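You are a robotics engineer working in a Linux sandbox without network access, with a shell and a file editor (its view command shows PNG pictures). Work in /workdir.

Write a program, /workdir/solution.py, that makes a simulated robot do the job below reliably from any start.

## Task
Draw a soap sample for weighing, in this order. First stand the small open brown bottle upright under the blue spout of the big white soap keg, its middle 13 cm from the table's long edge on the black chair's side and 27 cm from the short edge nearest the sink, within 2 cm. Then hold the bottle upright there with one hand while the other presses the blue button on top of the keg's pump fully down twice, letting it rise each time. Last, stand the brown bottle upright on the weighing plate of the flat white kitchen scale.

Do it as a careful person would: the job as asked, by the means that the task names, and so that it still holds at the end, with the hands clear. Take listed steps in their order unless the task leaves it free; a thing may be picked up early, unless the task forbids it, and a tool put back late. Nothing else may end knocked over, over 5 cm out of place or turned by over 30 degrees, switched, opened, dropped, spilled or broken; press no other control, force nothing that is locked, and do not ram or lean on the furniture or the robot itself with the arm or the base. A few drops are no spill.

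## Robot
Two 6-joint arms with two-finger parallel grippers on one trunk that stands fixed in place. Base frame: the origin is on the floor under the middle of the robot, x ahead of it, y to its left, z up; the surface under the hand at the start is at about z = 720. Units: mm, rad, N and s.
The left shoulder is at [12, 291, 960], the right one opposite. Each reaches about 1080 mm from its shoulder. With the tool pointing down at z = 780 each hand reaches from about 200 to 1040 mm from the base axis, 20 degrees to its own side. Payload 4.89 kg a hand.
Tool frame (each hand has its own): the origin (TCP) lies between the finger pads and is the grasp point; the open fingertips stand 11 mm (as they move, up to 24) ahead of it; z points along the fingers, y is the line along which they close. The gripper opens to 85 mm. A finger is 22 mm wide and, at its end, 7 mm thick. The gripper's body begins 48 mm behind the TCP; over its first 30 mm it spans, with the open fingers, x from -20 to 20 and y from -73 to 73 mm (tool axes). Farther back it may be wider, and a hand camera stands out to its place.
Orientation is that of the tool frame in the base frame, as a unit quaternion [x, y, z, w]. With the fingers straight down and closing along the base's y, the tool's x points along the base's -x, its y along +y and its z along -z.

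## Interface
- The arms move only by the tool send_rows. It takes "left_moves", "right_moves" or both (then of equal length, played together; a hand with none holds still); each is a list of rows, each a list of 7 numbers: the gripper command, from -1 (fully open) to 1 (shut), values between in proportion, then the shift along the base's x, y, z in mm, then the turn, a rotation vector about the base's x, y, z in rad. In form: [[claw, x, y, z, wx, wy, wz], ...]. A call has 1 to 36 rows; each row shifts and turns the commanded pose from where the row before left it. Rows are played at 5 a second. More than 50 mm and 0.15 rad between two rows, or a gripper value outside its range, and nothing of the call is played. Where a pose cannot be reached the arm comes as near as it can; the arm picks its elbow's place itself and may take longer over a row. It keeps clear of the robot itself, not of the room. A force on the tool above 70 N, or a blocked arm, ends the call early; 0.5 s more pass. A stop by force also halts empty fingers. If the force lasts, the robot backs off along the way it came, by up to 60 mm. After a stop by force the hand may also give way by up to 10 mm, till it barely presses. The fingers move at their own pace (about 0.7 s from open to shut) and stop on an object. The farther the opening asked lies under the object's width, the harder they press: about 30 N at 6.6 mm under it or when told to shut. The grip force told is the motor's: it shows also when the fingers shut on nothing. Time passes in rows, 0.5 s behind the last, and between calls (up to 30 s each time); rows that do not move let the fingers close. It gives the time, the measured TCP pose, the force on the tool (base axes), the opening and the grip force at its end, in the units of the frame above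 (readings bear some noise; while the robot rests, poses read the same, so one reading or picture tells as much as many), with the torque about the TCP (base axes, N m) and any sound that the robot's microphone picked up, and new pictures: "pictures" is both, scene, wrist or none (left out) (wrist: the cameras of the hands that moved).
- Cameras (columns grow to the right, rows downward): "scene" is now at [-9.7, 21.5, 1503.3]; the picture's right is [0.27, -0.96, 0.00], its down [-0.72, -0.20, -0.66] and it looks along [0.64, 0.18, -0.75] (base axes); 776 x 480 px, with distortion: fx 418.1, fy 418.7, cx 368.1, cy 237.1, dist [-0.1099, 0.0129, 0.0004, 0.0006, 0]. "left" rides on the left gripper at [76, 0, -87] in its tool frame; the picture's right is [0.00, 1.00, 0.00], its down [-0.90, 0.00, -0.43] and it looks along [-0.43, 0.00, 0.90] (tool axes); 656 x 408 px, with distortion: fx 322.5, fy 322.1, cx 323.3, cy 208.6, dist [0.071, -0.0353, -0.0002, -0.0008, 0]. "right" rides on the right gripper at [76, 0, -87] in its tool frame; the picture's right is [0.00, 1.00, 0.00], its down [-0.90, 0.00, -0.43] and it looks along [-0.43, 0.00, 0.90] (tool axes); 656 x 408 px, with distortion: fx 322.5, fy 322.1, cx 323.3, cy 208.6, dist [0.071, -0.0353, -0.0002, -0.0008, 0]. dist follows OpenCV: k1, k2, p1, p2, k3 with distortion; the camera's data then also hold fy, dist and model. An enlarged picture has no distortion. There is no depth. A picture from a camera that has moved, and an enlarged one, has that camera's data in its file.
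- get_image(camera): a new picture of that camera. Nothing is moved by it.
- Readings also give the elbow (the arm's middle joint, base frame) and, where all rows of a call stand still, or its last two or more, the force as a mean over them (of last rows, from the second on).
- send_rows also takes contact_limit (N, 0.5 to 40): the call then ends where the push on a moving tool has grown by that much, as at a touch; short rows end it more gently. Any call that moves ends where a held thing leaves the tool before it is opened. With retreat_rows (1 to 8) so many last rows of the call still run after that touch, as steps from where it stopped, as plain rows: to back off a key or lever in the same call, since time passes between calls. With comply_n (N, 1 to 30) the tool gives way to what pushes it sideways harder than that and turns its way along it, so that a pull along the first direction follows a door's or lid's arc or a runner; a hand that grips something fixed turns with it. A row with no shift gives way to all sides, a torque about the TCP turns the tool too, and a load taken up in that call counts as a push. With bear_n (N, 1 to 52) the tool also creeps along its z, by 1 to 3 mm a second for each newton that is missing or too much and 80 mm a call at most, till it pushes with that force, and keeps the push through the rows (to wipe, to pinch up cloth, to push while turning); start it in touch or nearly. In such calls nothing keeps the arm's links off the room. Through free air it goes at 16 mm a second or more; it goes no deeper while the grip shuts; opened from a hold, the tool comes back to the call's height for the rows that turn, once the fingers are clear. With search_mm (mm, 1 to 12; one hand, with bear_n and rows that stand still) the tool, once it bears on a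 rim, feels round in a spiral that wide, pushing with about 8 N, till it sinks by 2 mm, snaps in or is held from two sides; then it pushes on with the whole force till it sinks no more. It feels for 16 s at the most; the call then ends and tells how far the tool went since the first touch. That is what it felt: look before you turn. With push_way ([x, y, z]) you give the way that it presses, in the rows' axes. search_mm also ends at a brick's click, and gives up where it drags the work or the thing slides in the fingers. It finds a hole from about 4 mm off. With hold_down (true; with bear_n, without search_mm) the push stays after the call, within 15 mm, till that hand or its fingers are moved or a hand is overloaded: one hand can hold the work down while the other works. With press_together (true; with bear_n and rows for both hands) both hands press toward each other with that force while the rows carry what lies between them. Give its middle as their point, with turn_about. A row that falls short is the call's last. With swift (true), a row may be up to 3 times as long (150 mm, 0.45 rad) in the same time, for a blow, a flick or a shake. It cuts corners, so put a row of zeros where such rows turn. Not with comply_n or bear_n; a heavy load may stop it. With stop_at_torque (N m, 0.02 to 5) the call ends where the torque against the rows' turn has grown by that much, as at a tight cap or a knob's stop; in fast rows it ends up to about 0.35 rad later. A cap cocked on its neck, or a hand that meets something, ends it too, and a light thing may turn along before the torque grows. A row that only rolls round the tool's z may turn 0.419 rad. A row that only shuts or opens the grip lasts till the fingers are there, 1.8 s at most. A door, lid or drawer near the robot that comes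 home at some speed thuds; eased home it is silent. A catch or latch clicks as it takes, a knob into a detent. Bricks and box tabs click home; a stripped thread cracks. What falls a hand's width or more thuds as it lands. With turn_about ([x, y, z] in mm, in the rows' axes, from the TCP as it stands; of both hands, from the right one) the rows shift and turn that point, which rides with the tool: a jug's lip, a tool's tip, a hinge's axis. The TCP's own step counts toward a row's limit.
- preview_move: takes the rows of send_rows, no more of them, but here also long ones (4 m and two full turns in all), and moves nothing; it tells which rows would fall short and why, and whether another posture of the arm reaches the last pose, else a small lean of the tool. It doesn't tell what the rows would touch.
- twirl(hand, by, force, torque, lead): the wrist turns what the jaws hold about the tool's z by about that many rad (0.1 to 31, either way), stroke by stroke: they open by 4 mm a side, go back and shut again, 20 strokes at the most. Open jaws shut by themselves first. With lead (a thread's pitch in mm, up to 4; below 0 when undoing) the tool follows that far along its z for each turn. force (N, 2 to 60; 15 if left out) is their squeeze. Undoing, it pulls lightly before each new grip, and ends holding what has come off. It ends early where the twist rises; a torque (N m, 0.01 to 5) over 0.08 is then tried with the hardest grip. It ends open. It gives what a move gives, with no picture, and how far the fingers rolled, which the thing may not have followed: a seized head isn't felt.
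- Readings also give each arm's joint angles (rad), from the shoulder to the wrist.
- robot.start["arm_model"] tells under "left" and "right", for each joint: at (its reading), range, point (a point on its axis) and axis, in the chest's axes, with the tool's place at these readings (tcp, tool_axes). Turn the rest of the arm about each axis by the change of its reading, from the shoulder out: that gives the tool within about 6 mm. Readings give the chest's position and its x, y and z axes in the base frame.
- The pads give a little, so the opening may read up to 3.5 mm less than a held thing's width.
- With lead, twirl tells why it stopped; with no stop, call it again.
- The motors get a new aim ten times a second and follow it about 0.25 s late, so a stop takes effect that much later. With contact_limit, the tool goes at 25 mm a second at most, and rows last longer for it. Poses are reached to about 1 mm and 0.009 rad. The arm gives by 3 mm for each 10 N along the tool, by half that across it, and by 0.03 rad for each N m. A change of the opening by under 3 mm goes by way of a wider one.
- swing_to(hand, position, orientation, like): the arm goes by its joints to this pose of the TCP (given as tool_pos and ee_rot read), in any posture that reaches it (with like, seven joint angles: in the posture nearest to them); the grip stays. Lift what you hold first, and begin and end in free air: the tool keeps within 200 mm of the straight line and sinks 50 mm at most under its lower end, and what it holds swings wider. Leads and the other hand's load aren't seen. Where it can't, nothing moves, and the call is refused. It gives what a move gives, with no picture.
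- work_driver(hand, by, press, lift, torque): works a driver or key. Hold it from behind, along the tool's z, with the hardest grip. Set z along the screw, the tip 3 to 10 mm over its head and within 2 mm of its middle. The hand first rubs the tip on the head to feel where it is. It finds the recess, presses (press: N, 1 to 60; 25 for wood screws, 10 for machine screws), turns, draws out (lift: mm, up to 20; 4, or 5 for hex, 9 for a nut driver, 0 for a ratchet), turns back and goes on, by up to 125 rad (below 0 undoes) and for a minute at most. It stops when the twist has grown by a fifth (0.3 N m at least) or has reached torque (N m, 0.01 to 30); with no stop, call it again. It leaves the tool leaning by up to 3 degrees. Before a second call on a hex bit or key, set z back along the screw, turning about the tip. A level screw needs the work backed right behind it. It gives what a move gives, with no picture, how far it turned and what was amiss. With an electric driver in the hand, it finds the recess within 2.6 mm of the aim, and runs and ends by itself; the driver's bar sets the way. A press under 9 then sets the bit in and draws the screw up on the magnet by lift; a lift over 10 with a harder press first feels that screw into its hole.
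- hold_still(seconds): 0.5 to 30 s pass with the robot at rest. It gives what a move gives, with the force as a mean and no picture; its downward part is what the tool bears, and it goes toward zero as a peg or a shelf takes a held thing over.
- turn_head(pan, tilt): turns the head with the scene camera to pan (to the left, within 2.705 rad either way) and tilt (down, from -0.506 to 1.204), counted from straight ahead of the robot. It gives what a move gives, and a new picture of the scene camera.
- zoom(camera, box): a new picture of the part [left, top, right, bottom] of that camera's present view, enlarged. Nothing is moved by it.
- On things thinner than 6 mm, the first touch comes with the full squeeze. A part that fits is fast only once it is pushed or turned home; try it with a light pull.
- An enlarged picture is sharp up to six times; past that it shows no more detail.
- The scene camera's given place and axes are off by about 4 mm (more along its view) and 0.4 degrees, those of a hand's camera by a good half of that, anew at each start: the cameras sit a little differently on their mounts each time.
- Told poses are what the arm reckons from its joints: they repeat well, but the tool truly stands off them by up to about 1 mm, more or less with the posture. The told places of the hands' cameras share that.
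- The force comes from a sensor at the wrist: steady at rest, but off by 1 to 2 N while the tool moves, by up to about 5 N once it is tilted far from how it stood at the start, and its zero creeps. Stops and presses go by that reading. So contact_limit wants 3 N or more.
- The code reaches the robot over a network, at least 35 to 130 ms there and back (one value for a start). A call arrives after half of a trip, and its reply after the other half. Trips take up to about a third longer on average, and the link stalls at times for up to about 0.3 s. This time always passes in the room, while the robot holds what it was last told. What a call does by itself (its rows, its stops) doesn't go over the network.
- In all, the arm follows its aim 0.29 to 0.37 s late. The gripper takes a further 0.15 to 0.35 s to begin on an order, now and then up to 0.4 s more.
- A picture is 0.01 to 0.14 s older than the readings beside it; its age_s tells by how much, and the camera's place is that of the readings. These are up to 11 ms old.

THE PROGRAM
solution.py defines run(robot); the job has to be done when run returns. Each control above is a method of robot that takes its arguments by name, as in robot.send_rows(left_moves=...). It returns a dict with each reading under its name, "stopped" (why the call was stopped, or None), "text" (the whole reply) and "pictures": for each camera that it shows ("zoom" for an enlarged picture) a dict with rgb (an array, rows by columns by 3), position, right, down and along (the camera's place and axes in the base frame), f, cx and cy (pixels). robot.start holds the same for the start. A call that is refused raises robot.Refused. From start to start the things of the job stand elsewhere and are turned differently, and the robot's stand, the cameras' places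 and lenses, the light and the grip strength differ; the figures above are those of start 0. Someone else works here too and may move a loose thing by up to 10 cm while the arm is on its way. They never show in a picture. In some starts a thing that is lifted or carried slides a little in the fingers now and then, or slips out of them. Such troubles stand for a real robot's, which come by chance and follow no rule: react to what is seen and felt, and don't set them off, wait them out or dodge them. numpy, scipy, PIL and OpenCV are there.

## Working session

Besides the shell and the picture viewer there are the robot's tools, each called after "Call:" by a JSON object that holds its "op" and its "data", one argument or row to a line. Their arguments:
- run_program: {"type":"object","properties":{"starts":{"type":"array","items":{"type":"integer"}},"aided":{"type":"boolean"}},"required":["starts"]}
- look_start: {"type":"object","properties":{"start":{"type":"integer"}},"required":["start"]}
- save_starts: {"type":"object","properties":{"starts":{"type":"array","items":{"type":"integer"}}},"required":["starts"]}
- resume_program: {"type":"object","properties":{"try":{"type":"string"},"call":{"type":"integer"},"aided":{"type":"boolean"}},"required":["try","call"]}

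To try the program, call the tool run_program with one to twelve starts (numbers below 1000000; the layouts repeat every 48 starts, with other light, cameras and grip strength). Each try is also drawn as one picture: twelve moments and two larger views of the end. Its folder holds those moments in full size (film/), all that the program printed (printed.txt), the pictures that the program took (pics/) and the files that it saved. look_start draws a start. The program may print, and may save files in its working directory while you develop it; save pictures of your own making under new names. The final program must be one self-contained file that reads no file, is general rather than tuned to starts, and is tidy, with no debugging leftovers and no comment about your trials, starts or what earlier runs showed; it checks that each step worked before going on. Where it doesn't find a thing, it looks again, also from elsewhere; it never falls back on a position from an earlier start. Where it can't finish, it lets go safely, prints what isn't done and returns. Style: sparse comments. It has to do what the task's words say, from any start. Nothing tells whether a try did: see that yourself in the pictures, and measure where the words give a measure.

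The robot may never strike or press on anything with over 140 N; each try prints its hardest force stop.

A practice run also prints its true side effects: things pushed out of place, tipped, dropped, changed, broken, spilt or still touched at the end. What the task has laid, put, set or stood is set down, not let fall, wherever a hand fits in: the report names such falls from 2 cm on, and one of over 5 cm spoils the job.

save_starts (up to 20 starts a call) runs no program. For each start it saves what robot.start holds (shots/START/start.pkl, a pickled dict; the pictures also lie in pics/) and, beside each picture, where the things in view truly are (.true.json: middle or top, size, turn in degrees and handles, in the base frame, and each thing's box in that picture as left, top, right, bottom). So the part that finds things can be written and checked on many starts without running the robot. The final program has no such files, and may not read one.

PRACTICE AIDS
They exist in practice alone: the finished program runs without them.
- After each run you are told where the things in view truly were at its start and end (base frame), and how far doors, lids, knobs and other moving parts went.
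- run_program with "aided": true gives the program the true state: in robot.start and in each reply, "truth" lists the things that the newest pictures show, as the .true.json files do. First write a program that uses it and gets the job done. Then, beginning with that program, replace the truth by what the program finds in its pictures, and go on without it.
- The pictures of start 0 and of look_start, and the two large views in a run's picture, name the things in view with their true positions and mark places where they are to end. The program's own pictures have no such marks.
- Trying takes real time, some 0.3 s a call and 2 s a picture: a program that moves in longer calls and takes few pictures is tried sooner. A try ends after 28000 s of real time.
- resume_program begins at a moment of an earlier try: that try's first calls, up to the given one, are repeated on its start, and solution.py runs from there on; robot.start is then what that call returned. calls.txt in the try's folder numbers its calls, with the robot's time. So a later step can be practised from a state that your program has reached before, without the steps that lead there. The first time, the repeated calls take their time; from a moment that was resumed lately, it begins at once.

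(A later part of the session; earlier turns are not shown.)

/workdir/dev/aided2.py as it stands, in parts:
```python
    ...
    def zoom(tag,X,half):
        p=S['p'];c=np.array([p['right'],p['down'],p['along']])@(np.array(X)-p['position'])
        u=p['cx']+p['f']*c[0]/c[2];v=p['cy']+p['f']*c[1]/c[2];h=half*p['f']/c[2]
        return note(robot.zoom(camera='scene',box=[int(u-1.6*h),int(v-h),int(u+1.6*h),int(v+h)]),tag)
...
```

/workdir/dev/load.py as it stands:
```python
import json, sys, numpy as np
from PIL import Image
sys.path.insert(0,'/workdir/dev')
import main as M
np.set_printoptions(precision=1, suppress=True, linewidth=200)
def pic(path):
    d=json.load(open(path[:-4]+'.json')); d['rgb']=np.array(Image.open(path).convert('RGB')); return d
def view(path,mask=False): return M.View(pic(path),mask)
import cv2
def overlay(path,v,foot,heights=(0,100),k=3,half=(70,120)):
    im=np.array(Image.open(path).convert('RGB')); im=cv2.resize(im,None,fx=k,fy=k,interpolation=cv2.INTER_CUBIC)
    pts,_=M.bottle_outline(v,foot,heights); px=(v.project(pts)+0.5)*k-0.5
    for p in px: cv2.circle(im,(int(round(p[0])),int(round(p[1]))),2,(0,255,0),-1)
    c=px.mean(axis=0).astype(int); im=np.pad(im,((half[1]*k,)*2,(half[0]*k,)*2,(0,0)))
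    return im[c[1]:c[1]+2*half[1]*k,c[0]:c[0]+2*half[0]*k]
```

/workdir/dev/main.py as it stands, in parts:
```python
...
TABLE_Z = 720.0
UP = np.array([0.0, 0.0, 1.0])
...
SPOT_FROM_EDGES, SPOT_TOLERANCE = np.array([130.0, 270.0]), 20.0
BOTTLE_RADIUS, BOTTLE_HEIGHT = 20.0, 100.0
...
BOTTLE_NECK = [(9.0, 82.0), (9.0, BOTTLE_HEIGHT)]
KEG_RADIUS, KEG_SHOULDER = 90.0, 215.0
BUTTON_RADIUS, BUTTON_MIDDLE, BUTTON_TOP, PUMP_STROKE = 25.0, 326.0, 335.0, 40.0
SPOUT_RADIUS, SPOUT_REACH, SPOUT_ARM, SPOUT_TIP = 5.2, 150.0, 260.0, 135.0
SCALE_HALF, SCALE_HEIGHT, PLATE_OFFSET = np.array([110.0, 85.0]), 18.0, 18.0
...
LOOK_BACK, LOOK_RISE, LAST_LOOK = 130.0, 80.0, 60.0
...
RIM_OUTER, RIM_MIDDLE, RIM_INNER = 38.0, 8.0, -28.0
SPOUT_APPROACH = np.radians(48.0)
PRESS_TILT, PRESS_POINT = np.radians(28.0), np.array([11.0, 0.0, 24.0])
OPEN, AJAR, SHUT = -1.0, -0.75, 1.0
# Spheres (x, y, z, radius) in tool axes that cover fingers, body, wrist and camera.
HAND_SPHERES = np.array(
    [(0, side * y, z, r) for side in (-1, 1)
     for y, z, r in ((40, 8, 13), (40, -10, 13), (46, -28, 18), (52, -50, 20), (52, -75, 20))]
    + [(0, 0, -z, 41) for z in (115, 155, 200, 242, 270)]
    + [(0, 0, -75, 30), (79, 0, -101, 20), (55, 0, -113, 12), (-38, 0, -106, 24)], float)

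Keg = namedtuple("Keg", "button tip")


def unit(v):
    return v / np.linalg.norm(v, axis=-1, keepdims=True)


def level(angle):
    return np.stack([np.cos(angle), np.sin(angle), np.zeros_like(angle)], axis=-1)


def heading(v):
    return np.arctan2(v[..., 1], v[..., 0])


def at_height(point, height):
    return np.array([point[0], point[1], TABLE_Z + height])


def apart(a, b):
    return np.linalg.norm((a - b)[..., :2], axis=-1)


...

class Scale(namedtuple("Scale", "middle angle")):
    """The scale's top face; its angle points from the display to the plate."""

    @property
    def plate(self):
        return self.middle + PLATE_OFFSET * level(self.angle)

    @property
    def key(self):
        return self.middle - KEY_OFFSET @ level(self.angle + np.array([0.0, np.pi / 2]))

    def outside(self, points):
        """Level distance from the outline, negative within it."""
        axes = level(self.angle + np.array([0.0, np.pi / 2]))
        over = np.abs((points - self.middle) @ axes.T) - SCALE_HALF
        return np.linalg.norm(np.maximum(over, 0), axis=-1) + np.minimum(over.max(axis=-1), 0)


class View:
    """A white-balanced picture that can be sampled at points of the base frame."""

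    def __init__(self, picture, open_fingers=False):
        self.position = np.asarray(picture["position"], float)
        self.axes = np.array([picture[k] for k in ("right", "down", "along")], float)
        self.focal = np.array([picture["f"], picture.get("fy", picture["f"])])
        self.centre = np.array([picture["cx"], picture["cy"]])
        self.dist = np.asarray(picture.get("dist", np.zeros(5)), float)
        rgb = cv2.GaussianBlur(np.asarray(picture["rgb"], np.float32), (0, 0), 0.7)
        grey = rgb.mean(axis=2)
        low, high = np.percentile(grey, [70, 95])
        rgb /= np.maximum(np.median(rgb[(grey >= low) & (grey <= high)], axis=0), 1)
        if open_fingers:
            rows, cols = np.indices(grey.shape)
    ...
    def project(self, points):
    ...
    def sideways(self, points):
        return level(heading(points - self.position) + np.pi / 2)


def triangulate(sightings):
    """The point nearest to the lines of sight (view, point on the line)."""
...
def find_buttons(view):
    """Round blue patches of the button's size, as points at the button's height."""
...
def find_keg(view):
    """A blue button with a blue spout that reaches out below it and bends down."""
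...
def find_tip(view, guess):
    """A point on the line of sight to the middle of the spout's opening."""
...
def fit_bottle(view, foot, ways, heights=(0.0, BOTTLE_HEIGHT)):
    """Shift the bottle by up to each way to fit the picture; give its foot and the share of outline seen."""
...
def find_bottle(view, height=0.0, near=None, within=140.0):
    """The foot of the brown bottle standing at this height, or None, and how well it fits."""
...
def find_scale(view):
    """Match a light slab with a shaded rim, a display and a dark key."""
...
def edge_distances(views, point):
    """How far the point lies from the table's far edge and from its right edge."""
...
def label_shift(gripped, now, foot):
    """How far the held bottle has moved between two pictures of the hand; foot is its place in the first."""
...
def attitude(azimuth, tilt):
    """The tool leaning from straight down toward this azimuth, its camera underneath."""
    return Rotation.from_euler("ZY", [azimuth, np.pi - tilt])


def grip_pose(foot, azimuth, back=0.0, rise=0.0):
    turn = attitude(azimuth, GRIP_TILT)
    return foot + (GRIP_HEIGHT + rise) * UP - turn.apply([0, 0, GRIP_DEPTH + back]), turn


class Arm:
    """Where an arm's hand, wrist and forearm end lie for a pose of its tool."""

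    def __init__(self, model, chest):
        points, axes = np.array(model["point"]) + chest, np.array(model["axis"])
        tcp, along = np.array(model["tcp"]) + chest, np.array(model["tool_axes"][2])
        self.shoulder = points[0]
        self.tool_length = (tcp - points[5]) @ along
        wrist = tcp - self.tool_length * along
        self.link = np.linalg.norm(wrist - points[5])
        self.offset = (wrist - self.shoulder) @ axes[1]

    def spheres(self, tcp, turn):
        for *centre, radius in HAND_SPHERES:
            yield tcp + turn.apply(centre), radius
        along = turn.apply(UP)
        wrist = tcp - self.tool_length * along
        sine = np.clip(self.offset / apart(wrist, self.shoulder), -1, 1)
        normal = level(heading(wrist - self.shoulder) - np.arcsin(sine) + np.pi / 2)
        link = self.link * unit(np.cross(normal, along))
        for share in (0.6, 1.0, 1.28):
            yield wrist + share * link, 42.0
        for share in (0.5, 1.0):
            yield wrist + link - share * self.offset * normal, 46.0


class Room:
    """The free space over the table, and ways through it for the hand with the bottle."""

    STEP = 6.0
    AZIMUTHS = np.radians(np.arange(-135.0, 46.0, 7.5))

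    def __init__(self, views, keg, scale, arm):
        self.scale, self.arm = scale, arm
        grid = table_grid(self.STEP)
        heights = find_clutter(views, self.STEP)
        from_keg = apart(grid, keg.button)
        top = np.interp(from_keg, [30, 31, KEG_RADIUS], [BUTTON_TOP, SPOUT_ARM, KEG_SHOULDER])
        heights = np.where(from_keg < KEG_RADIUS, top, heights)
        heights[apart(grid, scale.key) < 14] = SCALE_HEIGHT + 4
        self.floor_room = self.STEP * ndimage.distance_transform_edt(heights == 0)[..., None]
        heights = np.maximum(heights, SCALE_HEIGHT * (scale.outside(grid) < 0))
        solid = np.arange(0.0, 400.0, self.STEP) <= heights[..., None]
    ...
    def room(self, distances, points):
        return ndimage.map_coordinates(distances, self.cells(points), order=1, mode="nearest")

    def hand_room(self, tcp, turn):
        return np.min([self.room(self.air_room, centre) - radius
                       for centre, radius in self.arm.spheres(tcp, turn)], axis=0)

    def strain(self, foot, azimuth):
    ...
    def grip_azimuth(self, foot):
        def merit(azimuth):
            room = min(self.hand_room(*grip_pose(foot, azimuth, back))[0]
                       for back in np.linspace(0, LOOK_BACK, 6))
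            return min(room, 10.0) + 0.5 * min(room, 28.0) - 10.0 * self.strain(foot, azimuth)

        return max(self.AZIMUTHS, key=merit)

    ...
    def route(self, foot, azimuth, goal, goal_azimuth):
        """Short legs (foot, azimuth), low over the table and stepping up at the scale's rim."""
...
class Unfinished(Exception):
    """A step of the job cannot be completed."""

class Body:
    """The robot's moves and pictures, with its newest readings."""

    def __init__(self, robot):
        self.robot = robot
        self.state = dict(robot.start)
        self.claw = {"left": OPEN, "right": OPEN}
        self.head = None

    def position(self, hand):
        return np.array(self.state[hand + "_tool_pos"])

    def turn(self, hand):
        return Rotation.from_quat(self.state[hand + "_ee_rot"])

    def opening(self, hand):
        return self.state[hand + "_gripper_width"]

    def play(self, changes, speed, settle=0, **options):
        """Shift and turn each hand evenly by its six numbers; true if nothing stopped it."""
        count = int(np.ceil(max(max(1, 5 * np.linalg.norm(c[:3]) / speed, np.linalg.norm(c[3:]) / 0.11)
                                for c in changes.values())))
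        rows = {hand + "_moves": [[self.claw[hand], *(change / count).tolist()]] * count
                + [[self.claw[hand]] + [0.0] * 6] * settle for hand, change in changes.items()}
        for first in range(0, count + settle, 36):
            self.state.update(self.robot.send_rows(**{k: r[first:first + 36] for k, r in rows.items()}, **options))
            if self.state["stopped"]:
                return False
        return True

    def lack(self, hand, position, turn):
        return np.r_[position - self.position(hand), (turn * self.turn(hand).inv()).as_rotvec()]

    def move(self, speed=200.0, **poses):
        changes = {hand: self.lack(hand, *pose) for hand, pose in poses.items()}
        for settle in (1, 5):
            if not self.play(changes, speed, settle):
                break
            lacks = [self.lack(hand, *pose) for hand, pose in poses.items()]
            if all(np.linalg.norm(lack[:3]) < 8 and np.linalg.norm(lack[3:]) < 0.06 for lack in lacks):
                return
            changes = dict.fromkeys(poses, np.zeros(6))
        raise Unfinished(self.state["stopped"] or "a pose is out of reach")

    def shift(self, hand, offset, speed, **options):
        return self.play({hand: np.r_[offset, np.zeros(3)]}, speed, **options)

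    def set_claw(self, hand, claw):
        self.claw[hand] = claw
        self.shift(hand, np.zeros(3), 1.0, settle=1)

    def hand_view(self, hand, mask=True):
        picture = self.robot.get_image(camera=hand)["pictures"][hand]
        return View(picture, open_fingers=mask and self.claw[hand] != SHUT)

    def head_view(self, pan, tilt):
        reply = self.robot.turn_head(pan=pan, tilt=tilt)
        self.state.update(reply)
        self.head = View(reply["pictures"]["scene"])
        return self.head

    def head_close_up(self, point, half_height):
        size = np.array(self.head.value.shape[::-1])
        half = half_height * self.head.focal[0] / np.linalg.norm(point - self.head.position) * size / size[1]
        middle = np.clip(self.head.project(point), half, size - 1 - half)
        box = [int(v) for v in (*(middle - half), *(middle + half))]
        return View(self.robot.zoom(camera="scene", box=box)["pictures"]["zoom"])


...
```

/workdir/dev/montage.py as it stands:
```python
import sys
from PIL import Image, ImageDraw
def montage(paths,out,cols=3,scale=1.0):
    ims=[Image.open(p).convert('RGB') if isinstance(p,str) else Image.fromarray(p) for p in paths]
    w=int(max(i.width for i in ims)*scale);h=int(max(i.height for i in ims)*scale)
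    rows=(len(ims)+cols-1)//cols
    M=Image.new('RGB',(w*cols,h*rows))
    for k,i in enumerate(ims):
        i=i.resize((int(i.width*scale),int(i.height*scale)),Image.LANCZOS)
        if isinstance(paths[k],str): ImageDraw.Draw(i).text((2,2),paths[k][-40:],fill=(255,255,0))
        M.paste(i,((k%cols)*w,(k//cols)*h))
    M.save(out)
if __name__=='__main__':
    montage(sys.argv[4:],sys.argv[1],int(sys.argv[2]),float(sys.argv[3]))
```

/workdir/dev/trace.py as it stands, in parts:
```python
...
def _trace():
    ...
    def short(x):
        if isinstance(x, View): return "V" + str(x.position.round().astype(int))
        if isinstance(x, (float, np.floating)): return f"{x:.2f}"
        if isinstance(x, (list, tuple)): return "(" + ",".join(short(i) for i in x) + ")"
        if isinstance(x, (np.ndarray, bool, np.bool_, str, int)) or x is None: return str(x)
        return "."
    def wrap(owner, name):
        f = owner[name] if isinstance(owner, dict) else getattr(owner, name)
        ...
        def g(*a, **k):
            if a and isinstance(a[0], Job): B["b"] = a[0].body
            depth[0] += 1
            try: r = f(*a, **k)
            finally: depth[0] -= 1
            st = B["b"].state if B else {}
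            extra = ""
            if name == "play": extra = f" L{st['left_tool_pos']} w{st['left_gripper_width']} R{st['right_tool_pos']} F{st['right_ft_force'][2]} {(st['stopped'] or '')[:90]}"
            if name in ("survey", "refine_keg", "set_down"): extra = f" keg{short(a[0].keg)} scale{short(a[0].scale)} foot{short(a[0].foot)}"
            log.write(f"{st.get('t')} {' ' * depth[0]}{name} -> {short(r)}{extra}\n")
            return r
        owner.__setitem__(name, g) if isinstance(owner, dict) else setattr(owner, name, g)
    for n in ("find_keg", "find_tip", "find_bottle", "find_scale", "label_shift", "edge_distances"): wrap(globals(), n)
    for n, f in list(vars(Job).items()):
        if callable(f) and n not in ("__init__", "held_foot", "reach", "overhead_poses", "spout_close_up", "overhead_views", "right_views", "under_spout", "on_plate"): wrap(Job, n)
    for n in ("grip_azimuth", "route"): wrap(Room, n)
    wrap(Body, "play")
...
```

```bash
cd /workdir && python3 - <<'EOF'
s=open('dev/main_v3.py').read()
def rep(a,b,n=1):
    global s
    assert s.count(a)==n,(a,s.count(a))
    s=s.replace(a,b)

rep('''KEG_RADIUS, KEG_SHOULDER = 90.0, 215.0
''','''KEG_RADIUS, KEG_SHOULDER, COLLAR_WIDTH, COLLAR_HEIGHT = 90.0, 215.0, 60.0, 243.0
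''')
rep('''SPOUT_APPROACH = np.radians(48.0)
PRESS_TILT, PRESS_POINT = np.radians(28.0), np.array([11.0, 0.0, 24.0])
''','''SPOUT_APPROACH, SPOUT_SIDE_LOOK = np.radians([132.0, 80.0])
COLLAR_APPROACH, COLLAR_TILT = np.radians([50.0, 54.0])
COLLAR_BACK, TRAVEL_HEIGHT = 90.0, 410.0
PRESS_TILTS, PRESS_POINT = np.radians(np.arange(28.0, 77.0, 3.0)), np.array([11.0, 0.0, 24.0])
''')
rep('''
Keg = namedtuple("Keg", "button tip")
''','')
rep('''class Scale(namedtuple''','''class Keg(namedtuple("Keg", "button tip")):
    """The pump's button and the spout's opening; the angle points from one to the other."""

    @classmethod
    def with_spout(cls, tip, angle):
        return cls(at_height(tip - SPOUT_REACH * level(angle), BUTTON_MIDDLE), at_height(tip, SPOUT_TIP))

    @property
    def angle(self):
        return heading(self.tip - self.button)

    def azimuth(self, arm, offset):
        """The direction this far off the spout's, for a hand that comes from the arm's side."""
        return self.angle - offset * np.sign((arm.shoulder - self.button) @ level(self.angle + np.pi / 2))


class Scale(namedtuple''')
rep('''    """A white-balanced picture that can be sampled at points of the base frame."""

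    def __init__(self, picture, open_fingers=False):
        self.position = np.asarray(picture["position"], float)
        self.axes = np.array([picture[k] for k in ("right", "down", "along")], float)
''','''    """A white-balanced picture that can be sampled at points given in this frame."""

    def __init__(self, picture, frame, open_fingers=False):
        self.position = frame.inv().apply(picture["position"])
        self.axes = frame.inv().apply([picture[k] for k in ("right", "down", "along")])
''')
i,j=s.index('class Arm:'),s.index('class Room:')
s=s[:i]+'''def collar_pose(keg, back=0.0):
    turn = attitude(keg.angle - COLLAR_APPROACH, COLLAR_TILT)
    return at_height(keg.button, COLLAR_HEIGHT) - turn.apply([0, 0, back]), turn


class Arm:
    """Where an arm's hand, wrist and forearm end lie for a pose of its tool."""

    CRAMPED, SPARE_LENGTH = 285.0, 12.0

    def __init__(self, model, chest, frame):
        points, axes = np.array(model["point"]), np.array(model["axis"])
        tcp, along = np.array(model["tcp"]), np.array(model["tool_axes"][2])
        self.shoulder = frame.inv().apply(points[0] + chest)
        self.tool_length = (tcp - points[5]) @ along
        wrist = tcp - self.tool_length * along
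        self.link = np.linalg.norm(wrist - points[5])
        self.offset = (wrist - points[0]) @ axes[1]
        self.length = np.linalg.norm(np.cross(np.diff(points[2:5], axis=0), axes[1]), axis=1).sum()

    def wrist(self, tcp, turn):
        """The wrist's place, the link behind it and the step from there across to the forearm."""
        along = turn.apply(UP)
        wrist = tcp - self.tool_length * along
        sine = np.clip(self.offset / apart(wrist, self.shoulder), -1, 1)
        normal = level(heading(wrist - self.shoulder) - np.arcsin(sine) + np.pi / 2)
        return wrist, self.link * unit(np.cross(normal, along)), -self.offset * normal

    def reaches(self, tcp, turn):
        return np.linalg.norm(sum(self.wrist(tcp, turn)) - self.shoulder) < self.length - self.SPARE_LENGTH

    def elbow_room(self, tcp, turn):
        return apart(tcp - self.tool_length * turn.apply(UP), self.shoulder) - self.CRAMPED

    def eased(self, tcp, turn):
        """The pose, moved out from the shoulder if the arm cannot fold so far."""
        return tcp - min(self.elbow_room(tcp, turn), 0) * level(heading(tcp - self.shoulder)), turn

    def spheres(self, tcp, turn):
        for *centre, radius in HAND_SPHERES:
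            yield tcp + turn.apply(centre), radius
        wrist, link, across = self.wrist(tcp, turn)
        for share in (0.6, 1.0, 1.28):
            yield wrist + share * link, 42.0
        for share in (0.5, 1.0):
            yield wrist + link + share * across, 46.0


'''+s[j:]
rep('''    AZIMUTHS = np.radians(np.arange(-135.0, 46.0, 7.5))

    def __init__(self, views, keg, scale, arm):
        self.scale, self.arm = scale, arm
''','''
    def __init__(self, views, keg, scale, arm, alone):
        self.scale, self.arm = scale, arm
        self.azimuths = np.radians(np.arange(-135.0, 136.0 if alone else 46.0, 7.5))
''')
rep('''        return np.min([self.room(self.air_room, centre) - radius
                       for centre, radius in self.arm.spheres(tcp, turn)], axis=0)
''','''        rooms = [self.room(self.air_room, centre) - radius for centre, radius in self.arm.spheres(tcp, turn)]
        return np.minimum(np.min(rooms, axis=0), self.arm.elbow_room(tcp, turn))
''')
rep('self.AZIMUTHS','self.azimuths',2)
i=s.index('class Body:')
s=s[:i]+'''class Body:
    """The robot's moves and pictures, with its newest readings."""

    def __init__(self, robot):
        self.robot = robot
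        self.state = dict(robot.start)
        self.claw = {"left": OPEN, "right": OPEN}
        self.head = self.frame = self.arms = None
        self.face(0.0)

    def face(self, angle):
        """From now on, places and moves are given in the base's axes turned left by this angle."""
        start = self.robot.start
        self.frame = Rotation.from_rotvec(angle * UP)
        self.arms = {hand: Arm(start["arm_model"][hand], start["chest position"], self.frame) for hand in self.claw}

    def position(self, hand):
        return self.frame.inv().apply(self.state[hand + "_tool_pos"])

    def turn(self, hand):
        return self.frame.inv() * Rotation.from_quat(self.state[hand + "_ee_rot"])

    def opening(self, hand):
        return self.state[hand + "_gripper_width"]

    def load(self, hand):
        return -self.state[hand + "_ft_force"][2]

    def play(self, changes, speed, settle=0, **options):
        """Shift and turn each hand evenly by its six numbers; true if nothing stopped it."""
        count = int(np.ceil(max(max(1, 5 * np.linalg.norm(c[:3]) / speed, np.linalg.norm(c[3:]) / 0.11)
                                for c in changes.values())))
        steps = {hand: self.frame.apply(change.reshape(2, 3)).ravel() / count for hand, change in changes.items()}
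        rows = {hand + "_moves": [[self.claw[hand], *step.tolist()]] * count
                + [[self.claw[hand]] + [0.0] * 6] * settle for hand, step in steps.items()}
        for first in range(0, count + settle, 36):
            self.state.update(self.robot.send_rows(**{k: r[first:first + 36] for k, r in rows.items()}, **options))
            if self.state["stopped"]:
                return False
        return True

    def lack(self, hand, position, turn):
        return np.r_[position - self.position(hand), (turn * self.turn(hand).inv()).as_rotvec()]

    def move(self, poses, speed=200.0):
        changes = {hand: self.lack(hand, *pose) for hand, pose in poses.items()}
        for settle in (1, 5):
            if not self.play(changes, speed, settle):
                break
            lacks = [self.lack(hand, *pose) for hand, pose in poses.items()]
            if all(np.linalg.norm(lack[:3]) < 8 and np.linalg.norm(lack[3:]) < 0.06 for lack in lacks):
                return
            changes = dict.fromkeys(poses, np.zeros(6))
        raise Unfinished(self.state["stopped"] or "a pose is out of reach")

    def creep(self, hand, pose):
        """Go slowly to the pose; false if something is touched on the way."""
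        return self.play({hand: self.lack(hand, *pose)}, 25.0, settle=1, contact_limit=8.0)

    def climb(self, hand):
        if self.position(hand)[2] < TABLE_Z + TRAVEL_HEIGHT - 10:
            self.move({hand: (at_height(self.position(hand), TRAVEL_HEIGHT), self.turn(hand))})

    def travel(self, hand, position, turn):
        """Go to the pose by a way above everything on the table."""
        self.climb(hand)
        for place in (at_height(position, TRAVEL_HEIGHT), position):
            self.move({hand: (place, turn)}, 150.0)

    def shift(self, hand, offset, speed, **options):
        return self.play({hand: np.r_[offset, np.zeros(3)]}, speed, **options)

    def set_claw(self, hand, claw):
        self.claw[hand] = claw
        self.shift(hand, np.zeros(3), 1.0, settle=1)

    def release(self, hand, claw, width):
        for _ in range(3):
            self.set_claw(hand, claw)
            if self.opening(hand) > width + 20:
                return
        raise Unfinished("the fingers do not open")

    def hand_view(self, hand, mask=True):
        picture = self.robot.get_image(camera=hand)["pictures"][hand]
        return View(picture, self.frame, open_fingers=mask and self.claw[hand] != SHUT)

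    def head_view(self, tilt):
        reply = self.robot.turn_head(pan=float(self.frame.as_rotvec()[2]), tilt=tilt)
        self.state.update(reply)
        self.head = View(reply["pictures"]["scene"], self.frame)
        return self.head

    def head_close_up(self, point, half_height):
        size = np.array(self.head.value.shape[::-1])
        half = half_height * self.head.focal[0] / np.linalg.norm(point - self.head.position) * size / size[1]
        middle = np.clip(self.head.project(point), half, size - 1 - half)
        box = [int(v) for v in (*(middle - half), *(middle + half))]
        return View(self.robot.zoom(camera="scene", box=box)["pictures"]["zoom"], self.frame)


class Job:
    """The holder carries and holds the bottle, the presser works the pump, the watcher looks down on the keg."""

    def __init__(self, robot):
        self.body = Body(robot)
        self.holder, self.presser, self.watcher = "left", "right", "right"
        self.keg = self.keg_home = self.scale = self.room = None
        self.foot = self.azimuth = self.gripped = None

    # Looking

    def look_around(self):
        """Find the keg with the head, and face the table so that the spout points to the left."""
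        body, down = self.body, attitude(0.0, 0.0)
        for spread, tilt in ((380, 0.85), (470, 0.75), (240, 0.8), (540, 0.7)):
            body.face(0.0)
            body.move({"left": (at_height([430, spread], 530), down), "right": (at_height([430, -spread], 530), down)})
            for pan in (0.0, -0.7, 0.7):
                body.face(pan)
                glimpse = find_keg(body.head_view(tilt))
                if glimpse and abs(glimpse.angle - np.pi / 2) < 1.0:
                    body.face(pan + glimpse.angle - np.pi / 2)
                    view = body.head_view(tilt)
                    self.keg, self.scale = find_keg(view), find_scale(view)
                if self.keg:
                    return
        raise Unfinished("the keg was not found")

    def share_out(self):
        arms = self.body.arms
        if not arms[self.holder].reaches(*grip_pose(*self.under_spout())):
            self.holder, self.presser = self.presser, self.holder
        if not arms[self.presser].reaches(*self.over_keg()):
            self.watcher = self.holder

    def over_keg(self):
        azimuth = self.keg.azimuth(self.body.arms[self.watcher], np.pi / 2)
        place = self.keg.button + 20 * level(self.keg.angle) - 170 * level(azimuth)
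        return at_height(place, 480), attitude(azimuth, 0.0)

    def over_table(self):
        place = self.scale.plate + [-90, -50, 0] if self.scale else self.keg.tip + [-280, 200, 0]
        return at_height(place, 420), attitude(0.0, 0.0)

    def look_down(self, offset=0.0):
        """Pictures from over the keg and from over the table."""
        posts = [(hand, self.body.arms[hand].eased(position + offset, turn))
                 for hand, (position, turn) in ((self.watcher, self.over_keg()), (self.holder, self.over_table()))]
        views = []
        for hand, pose in posts:
            self.body.move({**dict(posts), hand: pose})
            views.append(self.body.hand_view(hand))
        return views

    def survey(self):
        """Look down till scale and bottle are seen, and map the clutter."""
        views, scale, foot = [], None, None
        for offset in ([0, 0, 0], [-150, 0, 60], [80, 0, 60], [-200, -100, 80], [-200, 120, 80]):
            pair = self.look_down(offset)
            views += pair
            scale = scale or find_scale(pair[1]) or find_scale(pair[0])
            if scale:
                self.scale = scale
                foot = self.spot_bottle(pair)
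            if foot is not None:
                break
        else:
            raise Unfinished("no upright brown bottle was found" if scale else "the scale was not found")
        if len(views) > 2:
            views += self.look_down()
        self.foot = foot
        self.room = Room(views + [self.body.head], self.keg, self.scale,
                         self.body.arms[self.holder], alone=self.watcher == self.holder)
        return views

    def spot_bottle(self, views, near=None):
        finds = []
        for view in views:
            foot, fit = find_bottle(view, 0.0, near)
            if foot is None or self.scale.outside(foot) < BOTTLE_RADIUS + 25:
                raised, raised_fit = find_bottle(view, SCALE_HEIGHT, near)
                if raised is not None and self.scale.outside(raised) < -5:
                    foot, fit = raised, raised_fit
            if foot is not None:
                finds.append((fit, foot))
        return max(finds, key=lambda find: find[0])[1] if finds else None

    def scale_in_place(self):
        scale = find_scale(self.body.hand_view(self.presser))
        if scale and 25 < apart(scale.plate, self.scale.plate) < 150:
            self.scale = scale
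        return self.scale is self.room.scale

    def views_around(self, hand, position, turn):
        for offset in ([0, 0, 0], [-30, -30, 0], [-20, 40, 15], [-50, 0, 0]):
            self.body.move({hand: self.body.arms[hand].eased(position + offset, turn)})
            yield self.body.hand_view(hand, mask=False)

    def refine_keg(self):
        if self.watcher != self.holder:
            self.body.move({self.holder: self.over_table(), self.watcher: self.over_keg()})
        self.body.climb(self.watcher)
        for view in self.views_around(self.watcher, *self.over_keg()):
            keg = find_keg(view)
            if keg and apart(keg.tip, self.keg.tip) < 70:
                self.keg = keg
                return
        raise Unfinished("the keg is not seen from close by")

    def risen_button(self):
        way = self.keg.button - self.body.arms[self.presser].shoulder
        back = max(85.0, np.linalg.norm(way) - 890.0)
        lookout = at_height(self.keg.button, BUTTON_TOP + 110) - back * level(heading(way))
        for view in self.views_around(self.presser, lookout, attitude(heading(way), PRESS_TILTS[0])):
            for button in find_buttons(view):
                if apart(button, self.keg.button) < 15:
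                    return button
        raise Unfinished("the pump's button is not seen standing up")

    def spout_views(self):
        body = self.body
        if self.watcher != self.holder:
            body.move({self.watcher: self.over_keg()})
            return [body.hand_view(self.holder), body.hand_view(self.watcher, mask=False), self.spout_close_up()]
        aside = self.keg.azimuth(body.arms[self.holder], SPOUT_SIDE_LOOK)
        views = []
        for azimuth, rise in ((aside, 60.0), (self.azimuth, 0.0)):
            body.move({self.holder: grip_pose(self.foot, azimuth, LOOK_BACK, rise)}, 100.0)
            views.append(body.hand_view(self.holder))
        return views

    def measure_under_spout(self):
        """The level offset of the bottle's mouth from the spout, or None where they are not seen together."""
        pairs = [(view, self.sight_mouth(view), find_tip(view, self.keg.tip)) for view in self.spout_views()]
        pairs = [pair for pair in pairs if pair[1] is not None and pair[2] is not None]
        if len(pairs) < 2:
            return None
        mouth = triangulate([(view, mouth) for view, mouth, _ in pairs])
        self.keg = self.keg._replace(tip=triangulate([(view, tip) for view, _, tip in pairs]))
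        return (mouth - self.keg.tip) * [1, 1, 0]

    def spout_close_up(self):
        return self.body.head_close_up(at_height(self.keg.tip, 80), 100)

    def sight_mouth(self, view):
        ways = 24.0 * np.array([view.sideways(self.foot), UP])
        foot, fit = fit_bottle(view, self.foot, ways, heights=(62.0, BOTTLE_HEIGHT))
        return foot + BOTTLE_HEIGHT * UP if fit > 0.5 else None

    # Handling the bottle

    def reach(self, back=0.0, rise=0.0, speed=150.0):
        """Bring the holder this far from its grip; false if it touches something on the way in."""
        pose = grip_pose(self.foot, self.azimuth, back, rise)
        if back < LOOK_BACK:
            return self.body.creep(self.holder, pose)
        self.body.move({self.holder: pose}, speed)
        return True

    def close_in(self, back, rise=0.0):
        """Come this near and look; gives the bottle's foot if it still stands in its place."""
        if not self.reach(back, rise):
            return None
        foot = self.spot_bottle([self.body.hand_view(self.holder)], self.foot)
        return foot if foot is not None and apart(foot, self.foot) < 15 else None

    def pick_up(self):
        for _ in range(8):
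            self.azimuth = self.room.grip_azimuth(self.foot)
            self.body.claw[self.holder] = AJAR
            for back, rise in ((LOOK_BACK, LOOK_RISE), (LOOK_BACK, 0.0), (LAST_LOOK, 0.0)):
                seen = self.close_in(back, rise)
                if seen is None:
                    break
                self.foot = np.r_[(self.foot + seen)[:2] / 2, seen[2]]
            if seen is not None and self.grip():
                return
            self.withdraw()
            self.survey()
        raise Unfinished("the bottle could not be gripped")

    def grip(self):
        if not self.reach():
            return False
        self.body.set_claw(self.holder, SHUT)
        if abs(self.body.opening(self.holder) - 2 * BOTTLE_RADIUS) > 5:
            self.let_go()
            return False
        self.gripped = self.body.hand_view(self.holder), self.foot
        return True

    def grip_holds(self):
        view, foot = self.gripped
        shift, likeness = label_shift(view, self.body.hand_view(self.holder), foot)
        return self.body.opening(self.holder) > 2 * BOTTLE_RADIUS - 5 and shift < 3.5 and likeness > 0.6

    def held_foot(self):
        return self.body.position(self.holder) - grip_pose(np.zeros(3), self.azimuth)[0]

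    def carry(self, legs):
        """Carry the bottle along the legs; false if it slid in the fingers or the scale was moved."""
        if all(self.carry_leg(*leg) for leg in legs):
            return True
        # The bottle is never put down astride the scale's rim.
        here = self.held_foot()
        beside = [foot for foot, _ in legs if self.scale.outside(foot) > RIM_OUTER - 5]
        if beside and RIM_INNER + 10 < self.scale.outside(here) < RIM_OUTER - 8:
            nearest = min(beside, key=lambda foot: apart(foot, here))
            self.body.shift(self.holder, (nearest - here) * [1, 1, 0], 30.0)
        return False

    def carry_leg(self, foot, azimuth):
        if self.scale.outside(foot) < 120 and not self.scale_in_place():
            return False
        self.azimuth = azimuth
        change = self.body.lack(self.holder, *grip_pose(foot, azimuth))
        return self.body.play({self.holder: change}, 60.0, settle=1) and self.grip_holds()

    def set_down(self):
        """Lower the bottle till it is felt to stand."""
        ground = TABLE_Z + SCALE_HEIGHT * (self.scale.outside(self.held_foot()) < 0)
        last_touch = np.inf
        for _ in range(6):
            if self.body.opening(self.holder) < 10:
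                break
            drop = max(self.held_foot()[2] - ground, 0) + 8
            touched = not self.body.shift(self.holder, -drop * UP, 8.0, contact_limit=3.5)
            height = self.held_foot()[2]
            if touched and (height < ground + 3 or last_touch - height < 1) or height < TABLE_Z - 8:
                break
            last_touch = height if touched else np.inf
        self.foot = np.r_[self.held_foot()[:2], ground]

    def let_go(self):
        self.body.release(self.holder, AJAR, 2 * BOTTLE_RADIUS)
        self.gripped = None
        self.reach(LOOK_BACK, speed=100.0)

    def withdraw(self):
        if self.body.position(self.holder)[2] < grip_pose(self.foot, self.azimuth, LOOK_BACK)[0][2] - 10:
            self.reach(LOOK_BACK)
        self.reach(LOOK_BACK, LOOK_RISE)

    def bring(self, goal):
        """Stand the bottle where goal() says; after a slide it is put down and gripped anew."""
        for _ in range(25):
            self.pick_up()
            arrived = self.carry(self.room.route(self.foot, self.azimuth, *goal()))
            self.set_down()
            self.let_go()
            if arrived:
                return
            self.withdraw()
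            if self.scale is not self.room.scale:
                self.survey()
        raise Unfinished("the bottle keeps sliding in the fingers")

    def under_spout(self):
        return at_height(self.keg.tip, 0), self.keg.azimuth(self.body.arms[self.holder], SPOUT_APPROACH)

    def on_plate(self):
        return self.scale.plate, self.room.grip_azimuth(self.scale.plate)

    # Handling the keg

    def present_keg(self):
        """Where the presser cannot reach the button, turn the keg round its spout toward the robot."""
        if self.press_pose(self.keg.button):
            return
        goal = Keg.with_spout(self.keg.tip, heading(self.keg.tip))
        if not self.press_pose(goal.button):
            raise Unfinished("only one hand reaches the keg")
        self.keg_home = self.keg_home or self.keg
        self.move_keg(goal)
        self.azimuth = self.under_spout()[1]
        self.body.claw[self.holder] = AJAR
        self.body.travel(self.holder, *grip_pose(self.foot, self.azimuth, LOOK_BACK))

    def return_keg(self):
        if self.keg_home:
            self.move_keg(self.keg_home)
            self.keg_home = None

    def move_keg(self, goal):
        for attempt in range(10):
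            self.refine_keg()
            if apart(np.array(self.keg), np.array(goal)).max() < 7 + attempt / 2:
                return
            self.body.claw[self.holder] = OPEN
            self.body.travel(self.holder, *collar_pose(self.keg, COLLAR_BACK))
            if self.body.creep(self.holder, collar_pose(self.keg)):
                self.body.set_claw(self.holder, SHUT)
                if abs(self.body.opening(self.holder) - COLLAR_WIDTH) < 5:
                    self.carry_keg(goal)
                self.body.release(self.holder, OPEN, COLLAR_WIDTH)
            self.body.move({self.holder: collar_pose(self.keg, COLLAR_BACK)}, 60.0)
        raise Unfinished("the keg could not be moved")

    def carry_keg(self, goal):
        """Carry the keg just clear of the table while its weight is felt, then set it down."""
        body, hand = self.body, self.holder
        unladen, swing = body.load(hand), goal.angle - self.keg.angle
        body.shift(hand, 20 * UP, 12.0, settle=2)
        for share in np.linspace(0, 1, int(abs(swing) / 0.2) + 2)[1:]:
            station = Keg.with_spout(self.keg.tip + share * (goal.tip - self.keg.tip), self.keg.angle + share * swing)
            position, turn = collar_pose(station)
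            position[2] = body.position(hand)[2]
            if body.load(hand) < unladen + 25 or not body.creep(hand, (position, turn)):
                break
        for _ in range(12):
            if body.load(hand) < unladen + 6:
                break
            body.shift(hand, -2.5 * UP, 12.0, settle=2)
        angle = heading(body.turn(hand).apply(UP)) + COLLAR_APPROACH
        self.keg = Keg.with_spout(body.position(hand) + SPOUT_REACH * level(angle), angle)

    def press_pose(self, button):
        """The steepest pose in which the presser's fingertips touch the button, or None."""
        arm = self.body.arms[self.presser]
        azimuth = heading(button - arm.shoulder)
        for short, tilt in product((0.0, 6.0, 12.0), PRESS_TILTS):
            turn = attitude(azimuth, tilt)
            top = at_height(button, BUTTON_TOP) - short * level(azimuth) - turn.apply(PRESS_POINT)
            if arm.reaches(top + 20 * UP, turn):
                return top, turn
        return None

    def stroke(self, top, turn):
        """Press the button to its stop and let it rise; true if it went the whole way."""
        body, hand = self.body, self.presser
        body.claw[hand] = SHUT
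        body.move({hand: (top + 15 * UP, turn)}, 75.0)
        # The arm gives under load, so it is sent deeper than the stroke.
        sent = body.position(hand)[2] - top[2] + PUMP_STROKE + 8
        blocked, at_stop = not body.shift(hand, -sent * UP, 20.0, settle=2, contact_limit=40.0), False
        depth = top[2] - body.position(hand)[2]
        while not (blocked or at_stop) and depth < PUMP_STROKE + 6:
            blocked = not body.shift(hand, -4 * UP, 20.0, settle=2)
            sent, before, depth = sent + 4, depth, top[2] - body.position(hand)[2]
            at_stop = depth - before < 0.6
        body.shift(hand, ((depth + 15 if blocked else sent) + 5) * UP, 40.0, settle=3)
        body.claw[hand] = OPEN
        return (at_stop or blocked) and abs(depth - PUMP_STROKE) < 6

    # The steps

    def stand_under_spout(self):
        self.look_around()
        self.share_out()
        self.refine_keg()
        edges = edge_distances(self.survey(), self.keg.tip)
        if np.abs(edges - SPOT_FROM_EDGES).max() > SPOT_TOLERANCE:
            print(f"The spout seems off the asked spot: {edges[0]:.0f} and {edges[1]:.0f} mm from the edges.")
        self.bring(self.under_spout)
        self.hold_under_spout()

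    def hold_under_spout(self):
        for attempt in range(5):
            if attempt:
                self.withdraw()
                self.return_keg()
                self.refine_keg()
                self.survey()
                self.bring(self.under_spout)
            self.present_keg()
            if self.centre_and_hold():
                return
        raise Unfinished("the bottle's mouth could not be centred under the spout")

    def centre_and_hold(self):
        for tolerance in (1.5, 2.0, 2.0, 2.5, 3.0):
            offset = self.measure_under_spout()
            if offset is None or np.linalg.norm(offset) > 30:
                return False
            mouth = self.sight_mouth(self.spout_close_up())
            if self.close_in(LAST_LOOK) is None or not self.grip():
                return False
            if np.linalg.norm(offset) < tolerance:
                held = self.sight_mouth(self.spout_close_up())
                if mouth is None or held is not None and np.linalg.norm(held - mouth) < tolerance + 0.5:
                    return True
            else:
                lifted = self.held_foot() + 5 * UP
                self.carry([(lifted, self.azimuth), (lifted - offset, self.azimuth)])
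                self.set_down()
            self.let_go()
        return False

    def pump_twice(self):
        rest = {self.presser: (self.body.position(self.presser), self.body.turn(self.presser))}
        strokes = 0
        for _ in range(4):
            if not self.grip_holds():
                self.body.move(rest)
                self.let_go()
                self.hold_under_spout()
            strokes += self.stroke(*self.press_pose(self.risen_button()) or self.press_pose(self.keg.button))
            if strokes == 2:
                self.risen_button()
                self.body.move(rest)
                return
        raise Unfinished("the button does not go fully down")

    def stand_on_scale(self):
        self.let_go()
        for attempt in range(4):
            if attempt:
                self.bring(self.on_plate)
            self.withdraw()
            self.return_keg()
            self.survey()
            if self.foot[2] > TABLE_Z and apart(self.foot, self.scale.plate) < 35:
                return
        raise Unfinished("the bottle is not seen standing on the plate")

    def give_up(self):
        body = self.body
        if self.gripped:
            self.set_down()
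            self.let_go()
        for hand in (self.holder, self.presser):
            for way, height in ((body.turn(hand).apply(-UP), 140), (UP, TRAVEL_HEIGHT)):
                body.shift(hand, max(TABLE_Z + height - body.position(hand)[2], 0) * way / way[2], 80.0)
        self.return_keg()


def run(robot):
    job = Job(robot)
    steps = [("stand the bottle under the spout", job.stand_under_spout),
             ("press the pump twice", job.pump_twice),
             ("stand the bottle on the scale", job.stand_on_scale)]
    try:
        while steps:
            steps[0][1]()
            steps.pop(0)
        print("The sample is drawn and stands on the scale.")
    except (Unfinished, robot.Refused) as trouble:
        print(f"Not done: {'; '.join(name for name, _ in steps)} ({trouble}).")
        try:
            job.give_up()
        except (Unfinished, robot.Refused) as trouble:
            print(f"Not done either: clearing up ({trouble}).")
'''
open('dev/main.py','w').write(s)

t=open('dev/trace.py').read()
t=t.replace('''extra = f" L{st['left_tool_pos']} w{st['left_gripper_width']} R{st['right_tool_pos']} F{st['right_ft_force'][2]} {(st['stopped'] or '')[:90]}"''',
 '''extra = "".join(f" {h[0].upper()}{a[0].position(h)} w{st[h + '_gripper_width']} g{st[h + '_grip_force']} F{st[h + '_ft_force']}" for h in a[1]) + f" {(st['stopped'] or '')[:90]}"''')
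t=t.replace('"overhead_poses", "spout_close_up", "overhead_views", "right_views"','"over_keg", "over_table", "spout_close_up", "views_around"')
t=t.replace('("survey", "refine_keg", "set_down")','("survey", "refine_keg", "set_down", "look_around", "carry_keg")')
t=t.replace('''        return "."
''','''        if isinstance(x, Rotation): return "R%.0f/%.0f" % (np.degrees(heading(x.apply(UP))), np.degrees(np.arccos(-x.apply(UP)[2])))
        return "."
''')
t=t.replace('''            log.write(''','''            if name == "look_around": extra += f" frame {np.degrees(a[0].body.frame.as_rotvec()[2]):.2f}"
            log.write(''')
open('dev/trace.py','w').write(t)
l=open('dev/load.py').read().replace("def view(path,mask=False): return M.View(pic(path),mask)","def view(path,mask=False,deg=0.0): return M.View(pic(path),M.Rotation.from_rotvec(np.radians(deg)*M.UP),mask)")
open('dev/load.py','w').write(l)
EOF
python3 -m pyflakes dev/main.py 2>&1 | head; awk 'length>120' dev/main.py; ls runs/013_start22/pics; python3 dev/montage.py pics/m.png 2 0.8 $(ls runs/013_start22/pics/*scene.png | tail -4)
python3 - <<'EOF'
import sys,pickle; sys.path.insert(0,'/workdir/dev')
from load import *
s=pickle.load(open('/workdir/shots/22/start.pkl','rb'))
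class R: start=s
for yaw in (0,45,-45):
  for x in (820,870,920):
    for y in (-60,-10,40):
        j=M.Job(R); j.body.face(np.radians(yaw)); j.keg=M.Keg.with_spout(np.array([x,y,0.]),np.pi/2); j.share_out()
        a=j.body.arms
        ext=lambda h,p: int(np.linalg.norm(sum(a[h].wrist(*p))-a[h].shoulder))
        p=j.press_pose(j.keg.button); g=M.Keg.with_spout(j.keg.tip,M.heading(j.keg.tip)); q=p or j.press_pose(g.button)
        print(yaw,x,y,j.holder,j.presser,j.watcher,'hold',ext(j.holder,M.grip_pose(*j.under_spout())),'over',ext(j.watcher,j.over_keg()),'swing' if p is None else '', q and (round(np.degrees(np.arccos(-q[1].apply(M.UP)[2]))), round(M.apart(q[0]+q[1].apply(M.PRESS_POINT),(g if p is None else j.keg).button))),
          '' if p else [int(a[j.holder].elbow_room(*M.collar_pose(M.Keg.with_spout(j.keg.tip,t)))+285) for t in np.linspace(np.pi/2,0,7)], a['left'].length if x+y==760 else '')
EOF
```

```text
python3.13: No module named pyflakes
000_left.json
000_left.png
000_right.json
000_right.png
000_scene.json
000_scene.png
002_scene.json
002_scene.png
004_scene.json
004_scene.png
006_scene.json
006_scene.png
008_scene.json
008_scene.png
0 820 -60 left right right hold 649 over 708  (28, 0)  817.0015180991137
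0 820 -10 left right right hold 624 over 723  (28, 0)  
0 820 40 left right right hold 602 over 740  (28, 0)  
0 870 -60 left right right hold 693 over 744  (28, 0)  
0 870 -10 left right right hold 669 over 758  (28, 0)  
0 870 40 left right right hold 648 over 775  (28, 0)  
0 920 -60 left right right hold 737 over 781  (28, 0)  
0 920 -10 left right right hold 715 over 795  (28, 0)  
0 920 40 left right left hold 695 over 889  (28, 0)  
45 820 -60 left right left hold 317 over 643  (67, 0)  817.0015180991137
45 820 -10 left right left hold 291 over 616  (76, 0)  
45 820 40 left right left hold 269 over 592  (70, 12)  
45 870 -60 left right left hold 362 over 663 swing (43, 0) [702, 626, 545, 464, 388, 329, 303] 
45 870 -10 left right left hold 338 over 637 swing (46, 0) [660, 583, 502, 421, 348, 295, 279] 
45 870 40 left right left hold 319 over 614 swing (49, 0) [620, 542, 460, 380, 310, 265, 262] 
45 920 -60 left right left hold 407 over 687 swing (58, 0) [730, 653, 571, 490, 418, 365, 346] 
45 920 -10 left right left hold 386 over 661 swing (64, 0) [690, 612, 530, 450, 381, 335, 325] 
45 920 40 left right left hold 369 over 638 swing (70, 6) [652, 572, 490, 412, 347, 309, 311] 
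-45 820 -60 right left right hold 361 over 517 swing (40, 0) [340, 266, 214, 208, 250, 320, 400] 817.0015180991137
-45 820 -10 right left right hold 393 over 522 swing (37, 0) [332, 264, 227, 237, 289, 363, 444] 
-45 820 40 right left right hold 428 over 531 swing (34, 0) [331, 272, 249, 272, 331, 407, 489] 
-45 870 -60 right left right hold 402 over 538 swing (52, 0) [389, 315, 264, 252, 285, 350, 428] 
-45 870 -10 right left right hold 432 over 544 swing (49, 0) [381, 314, 274, 277, 320, 389, 469] 
-45 870 40 right left right hold 464 over 553 swing (43, 0) [380, 321, 293, 308, 359, 431, 512] 
-45 920 -60 right left right hold 445 over 564 swing (76, 6) [438, 365, 314, 298, 325, 384, 459] 
-45 920 -10 right left right hold 472 over 570 swing (67, 0) [431, 364, 322, 319, 356, 420, 498] 
-45 920 40 right left right hold 503 over 579 swing (61, 0) [430, 370, 338, 346, 391, 459, 538] 
```

View /workdir/pics/m.png

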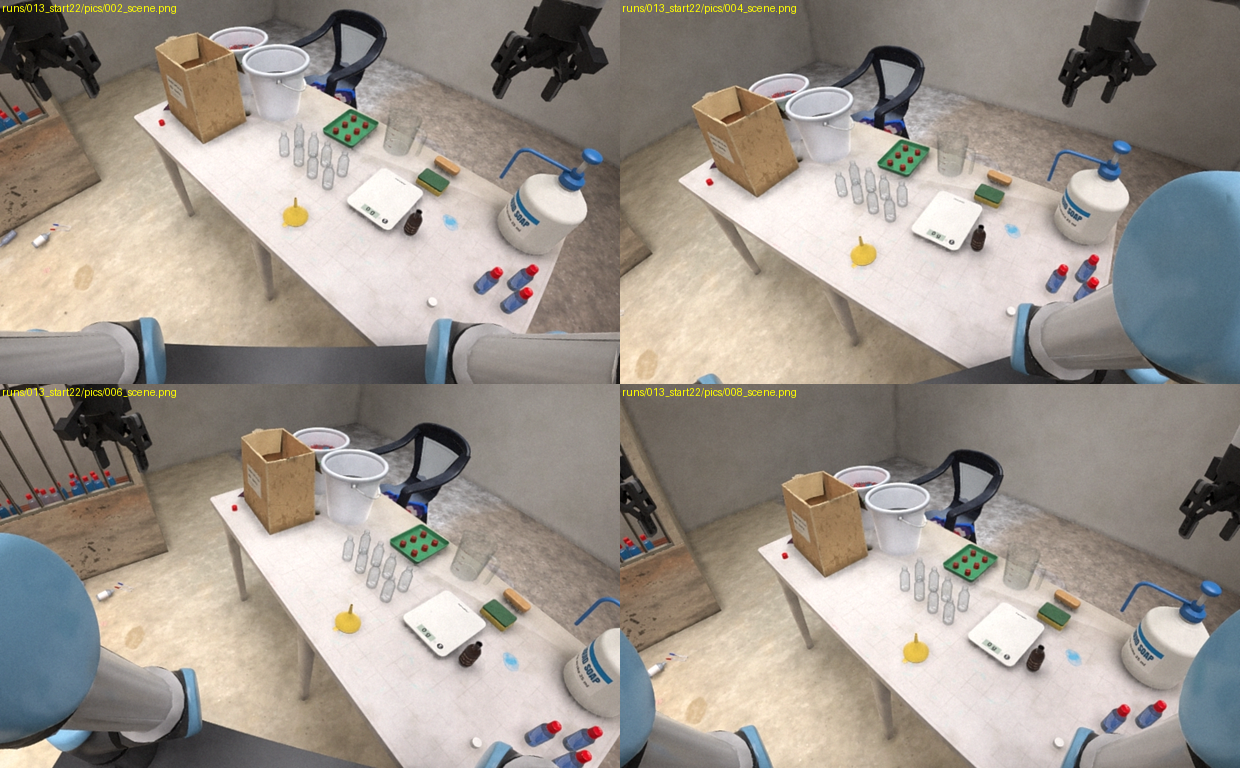

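```bash
cd /workdir && python3 - <<'EOF'
s=open('dev/main.py').read()
def rep(a,b,n=1):
    global s
    assert s.count(a)==n,(a,s.count(a))
    s=s.replace(a,b)
rep('''        """The pose, moved out from the shoulder if the arm cannot fold so far."""
        return tcp - min(self.elbow_room(tcp, turn), 0) * level(heading(tcp - self.shoulder)), turn
''','''        """The pose, moved out or in where the arm cannot fold or stretch so far."""
        out = level(heading(tcp - self.shoulder))
        while self.elbow_room(tcp, turn) > 0 and not self.reaches(tcp, turn):
            tcp = tcp - 5 * out
        return tcp - min(self.elbow_room(tcp, turn), 0) * out, turn
''')
rep('''        arms = self.body.arms
        if not arms[self.holder].reaches(*grip_pose(*self.under_spout())):
            self.holder, self.presser = self.presser, self.holder
        if not arms[self.presser].reaches(*self.over_keg()):
            self.watcher = self.holder

    def over_keg(self):
        azimuth = self.keg.azimuth(self.body.arms[self.watcher], np.pi / 2)
        place = self.keg.button + 20 * level(self.keg.angle) - 170 * level(azimuth)
        return at_height(place, 480), attitude(azimuth, 0.0)
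''','''        if not self.body.arms[self.holder].reaches(*grip_pose(*self.under_spout())):
            self.holder, self.presser = self.presser, self.holder
        self.watcher = self.presser
        if apart(self.over_keg()[0], self.keg.button) > 260:
            self.watcher = self.holder

    def over_keg(self):
        arm = self.body.arms[self.watcher]
        azimuth = self.keg.azimuth(arm, np.pi / 2)
        place = self.keg.button + 20 * level(self.keg.angle) - 170 * level(azimuth)
        return arm.eased(at_height(place, 480), attitude(azimuth, 0.0))
''')
rep('''        self.holder, self.presser, self.watcher = "left", "right", "right"
''','''        self.holder, self.presser, self.watcher = "left", "right", None
''')
rep('''        if self.press_pose(self.keg.button):
            return
        goal = Keg.with_spout(self.keg.tip, heading(self.keg.tip))
        if not self.press_pose(goal.button):
''','''        if self.press_pose(self.keg.button, shortfalls=[0.0]):
            return
        goal = Keg.with_spout(self.keg.tip, heading(self.keg.tip))
        if not self.press_pose(goal.button):
''')
rep('''    def press_pose(self, button):''','''    def press_pose(self, button, shortfalls=(0.0, 5.0, 10.0, 15.0)):''')
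rep('product((0.0, 6.0, 12.0), PRESS_TILTS)','product(shortfalls, PRESS_TILTS)')
rep('''            strokes += self.stroke(*self.press_pose(self.risen_button()) or self.press_pose(self.keg.button))
''','''            pose = self.press_pose(self.risen_button())
            if not pose:
                raise Unfinished("the button is out of the free hand's reach")
            strokes += self.stroke(*pose)
''')
open('dev/main.py','w').write(s)
EOF
cat dev/main.py dev/trace.py > solution.py
```

```text
(no output)
```

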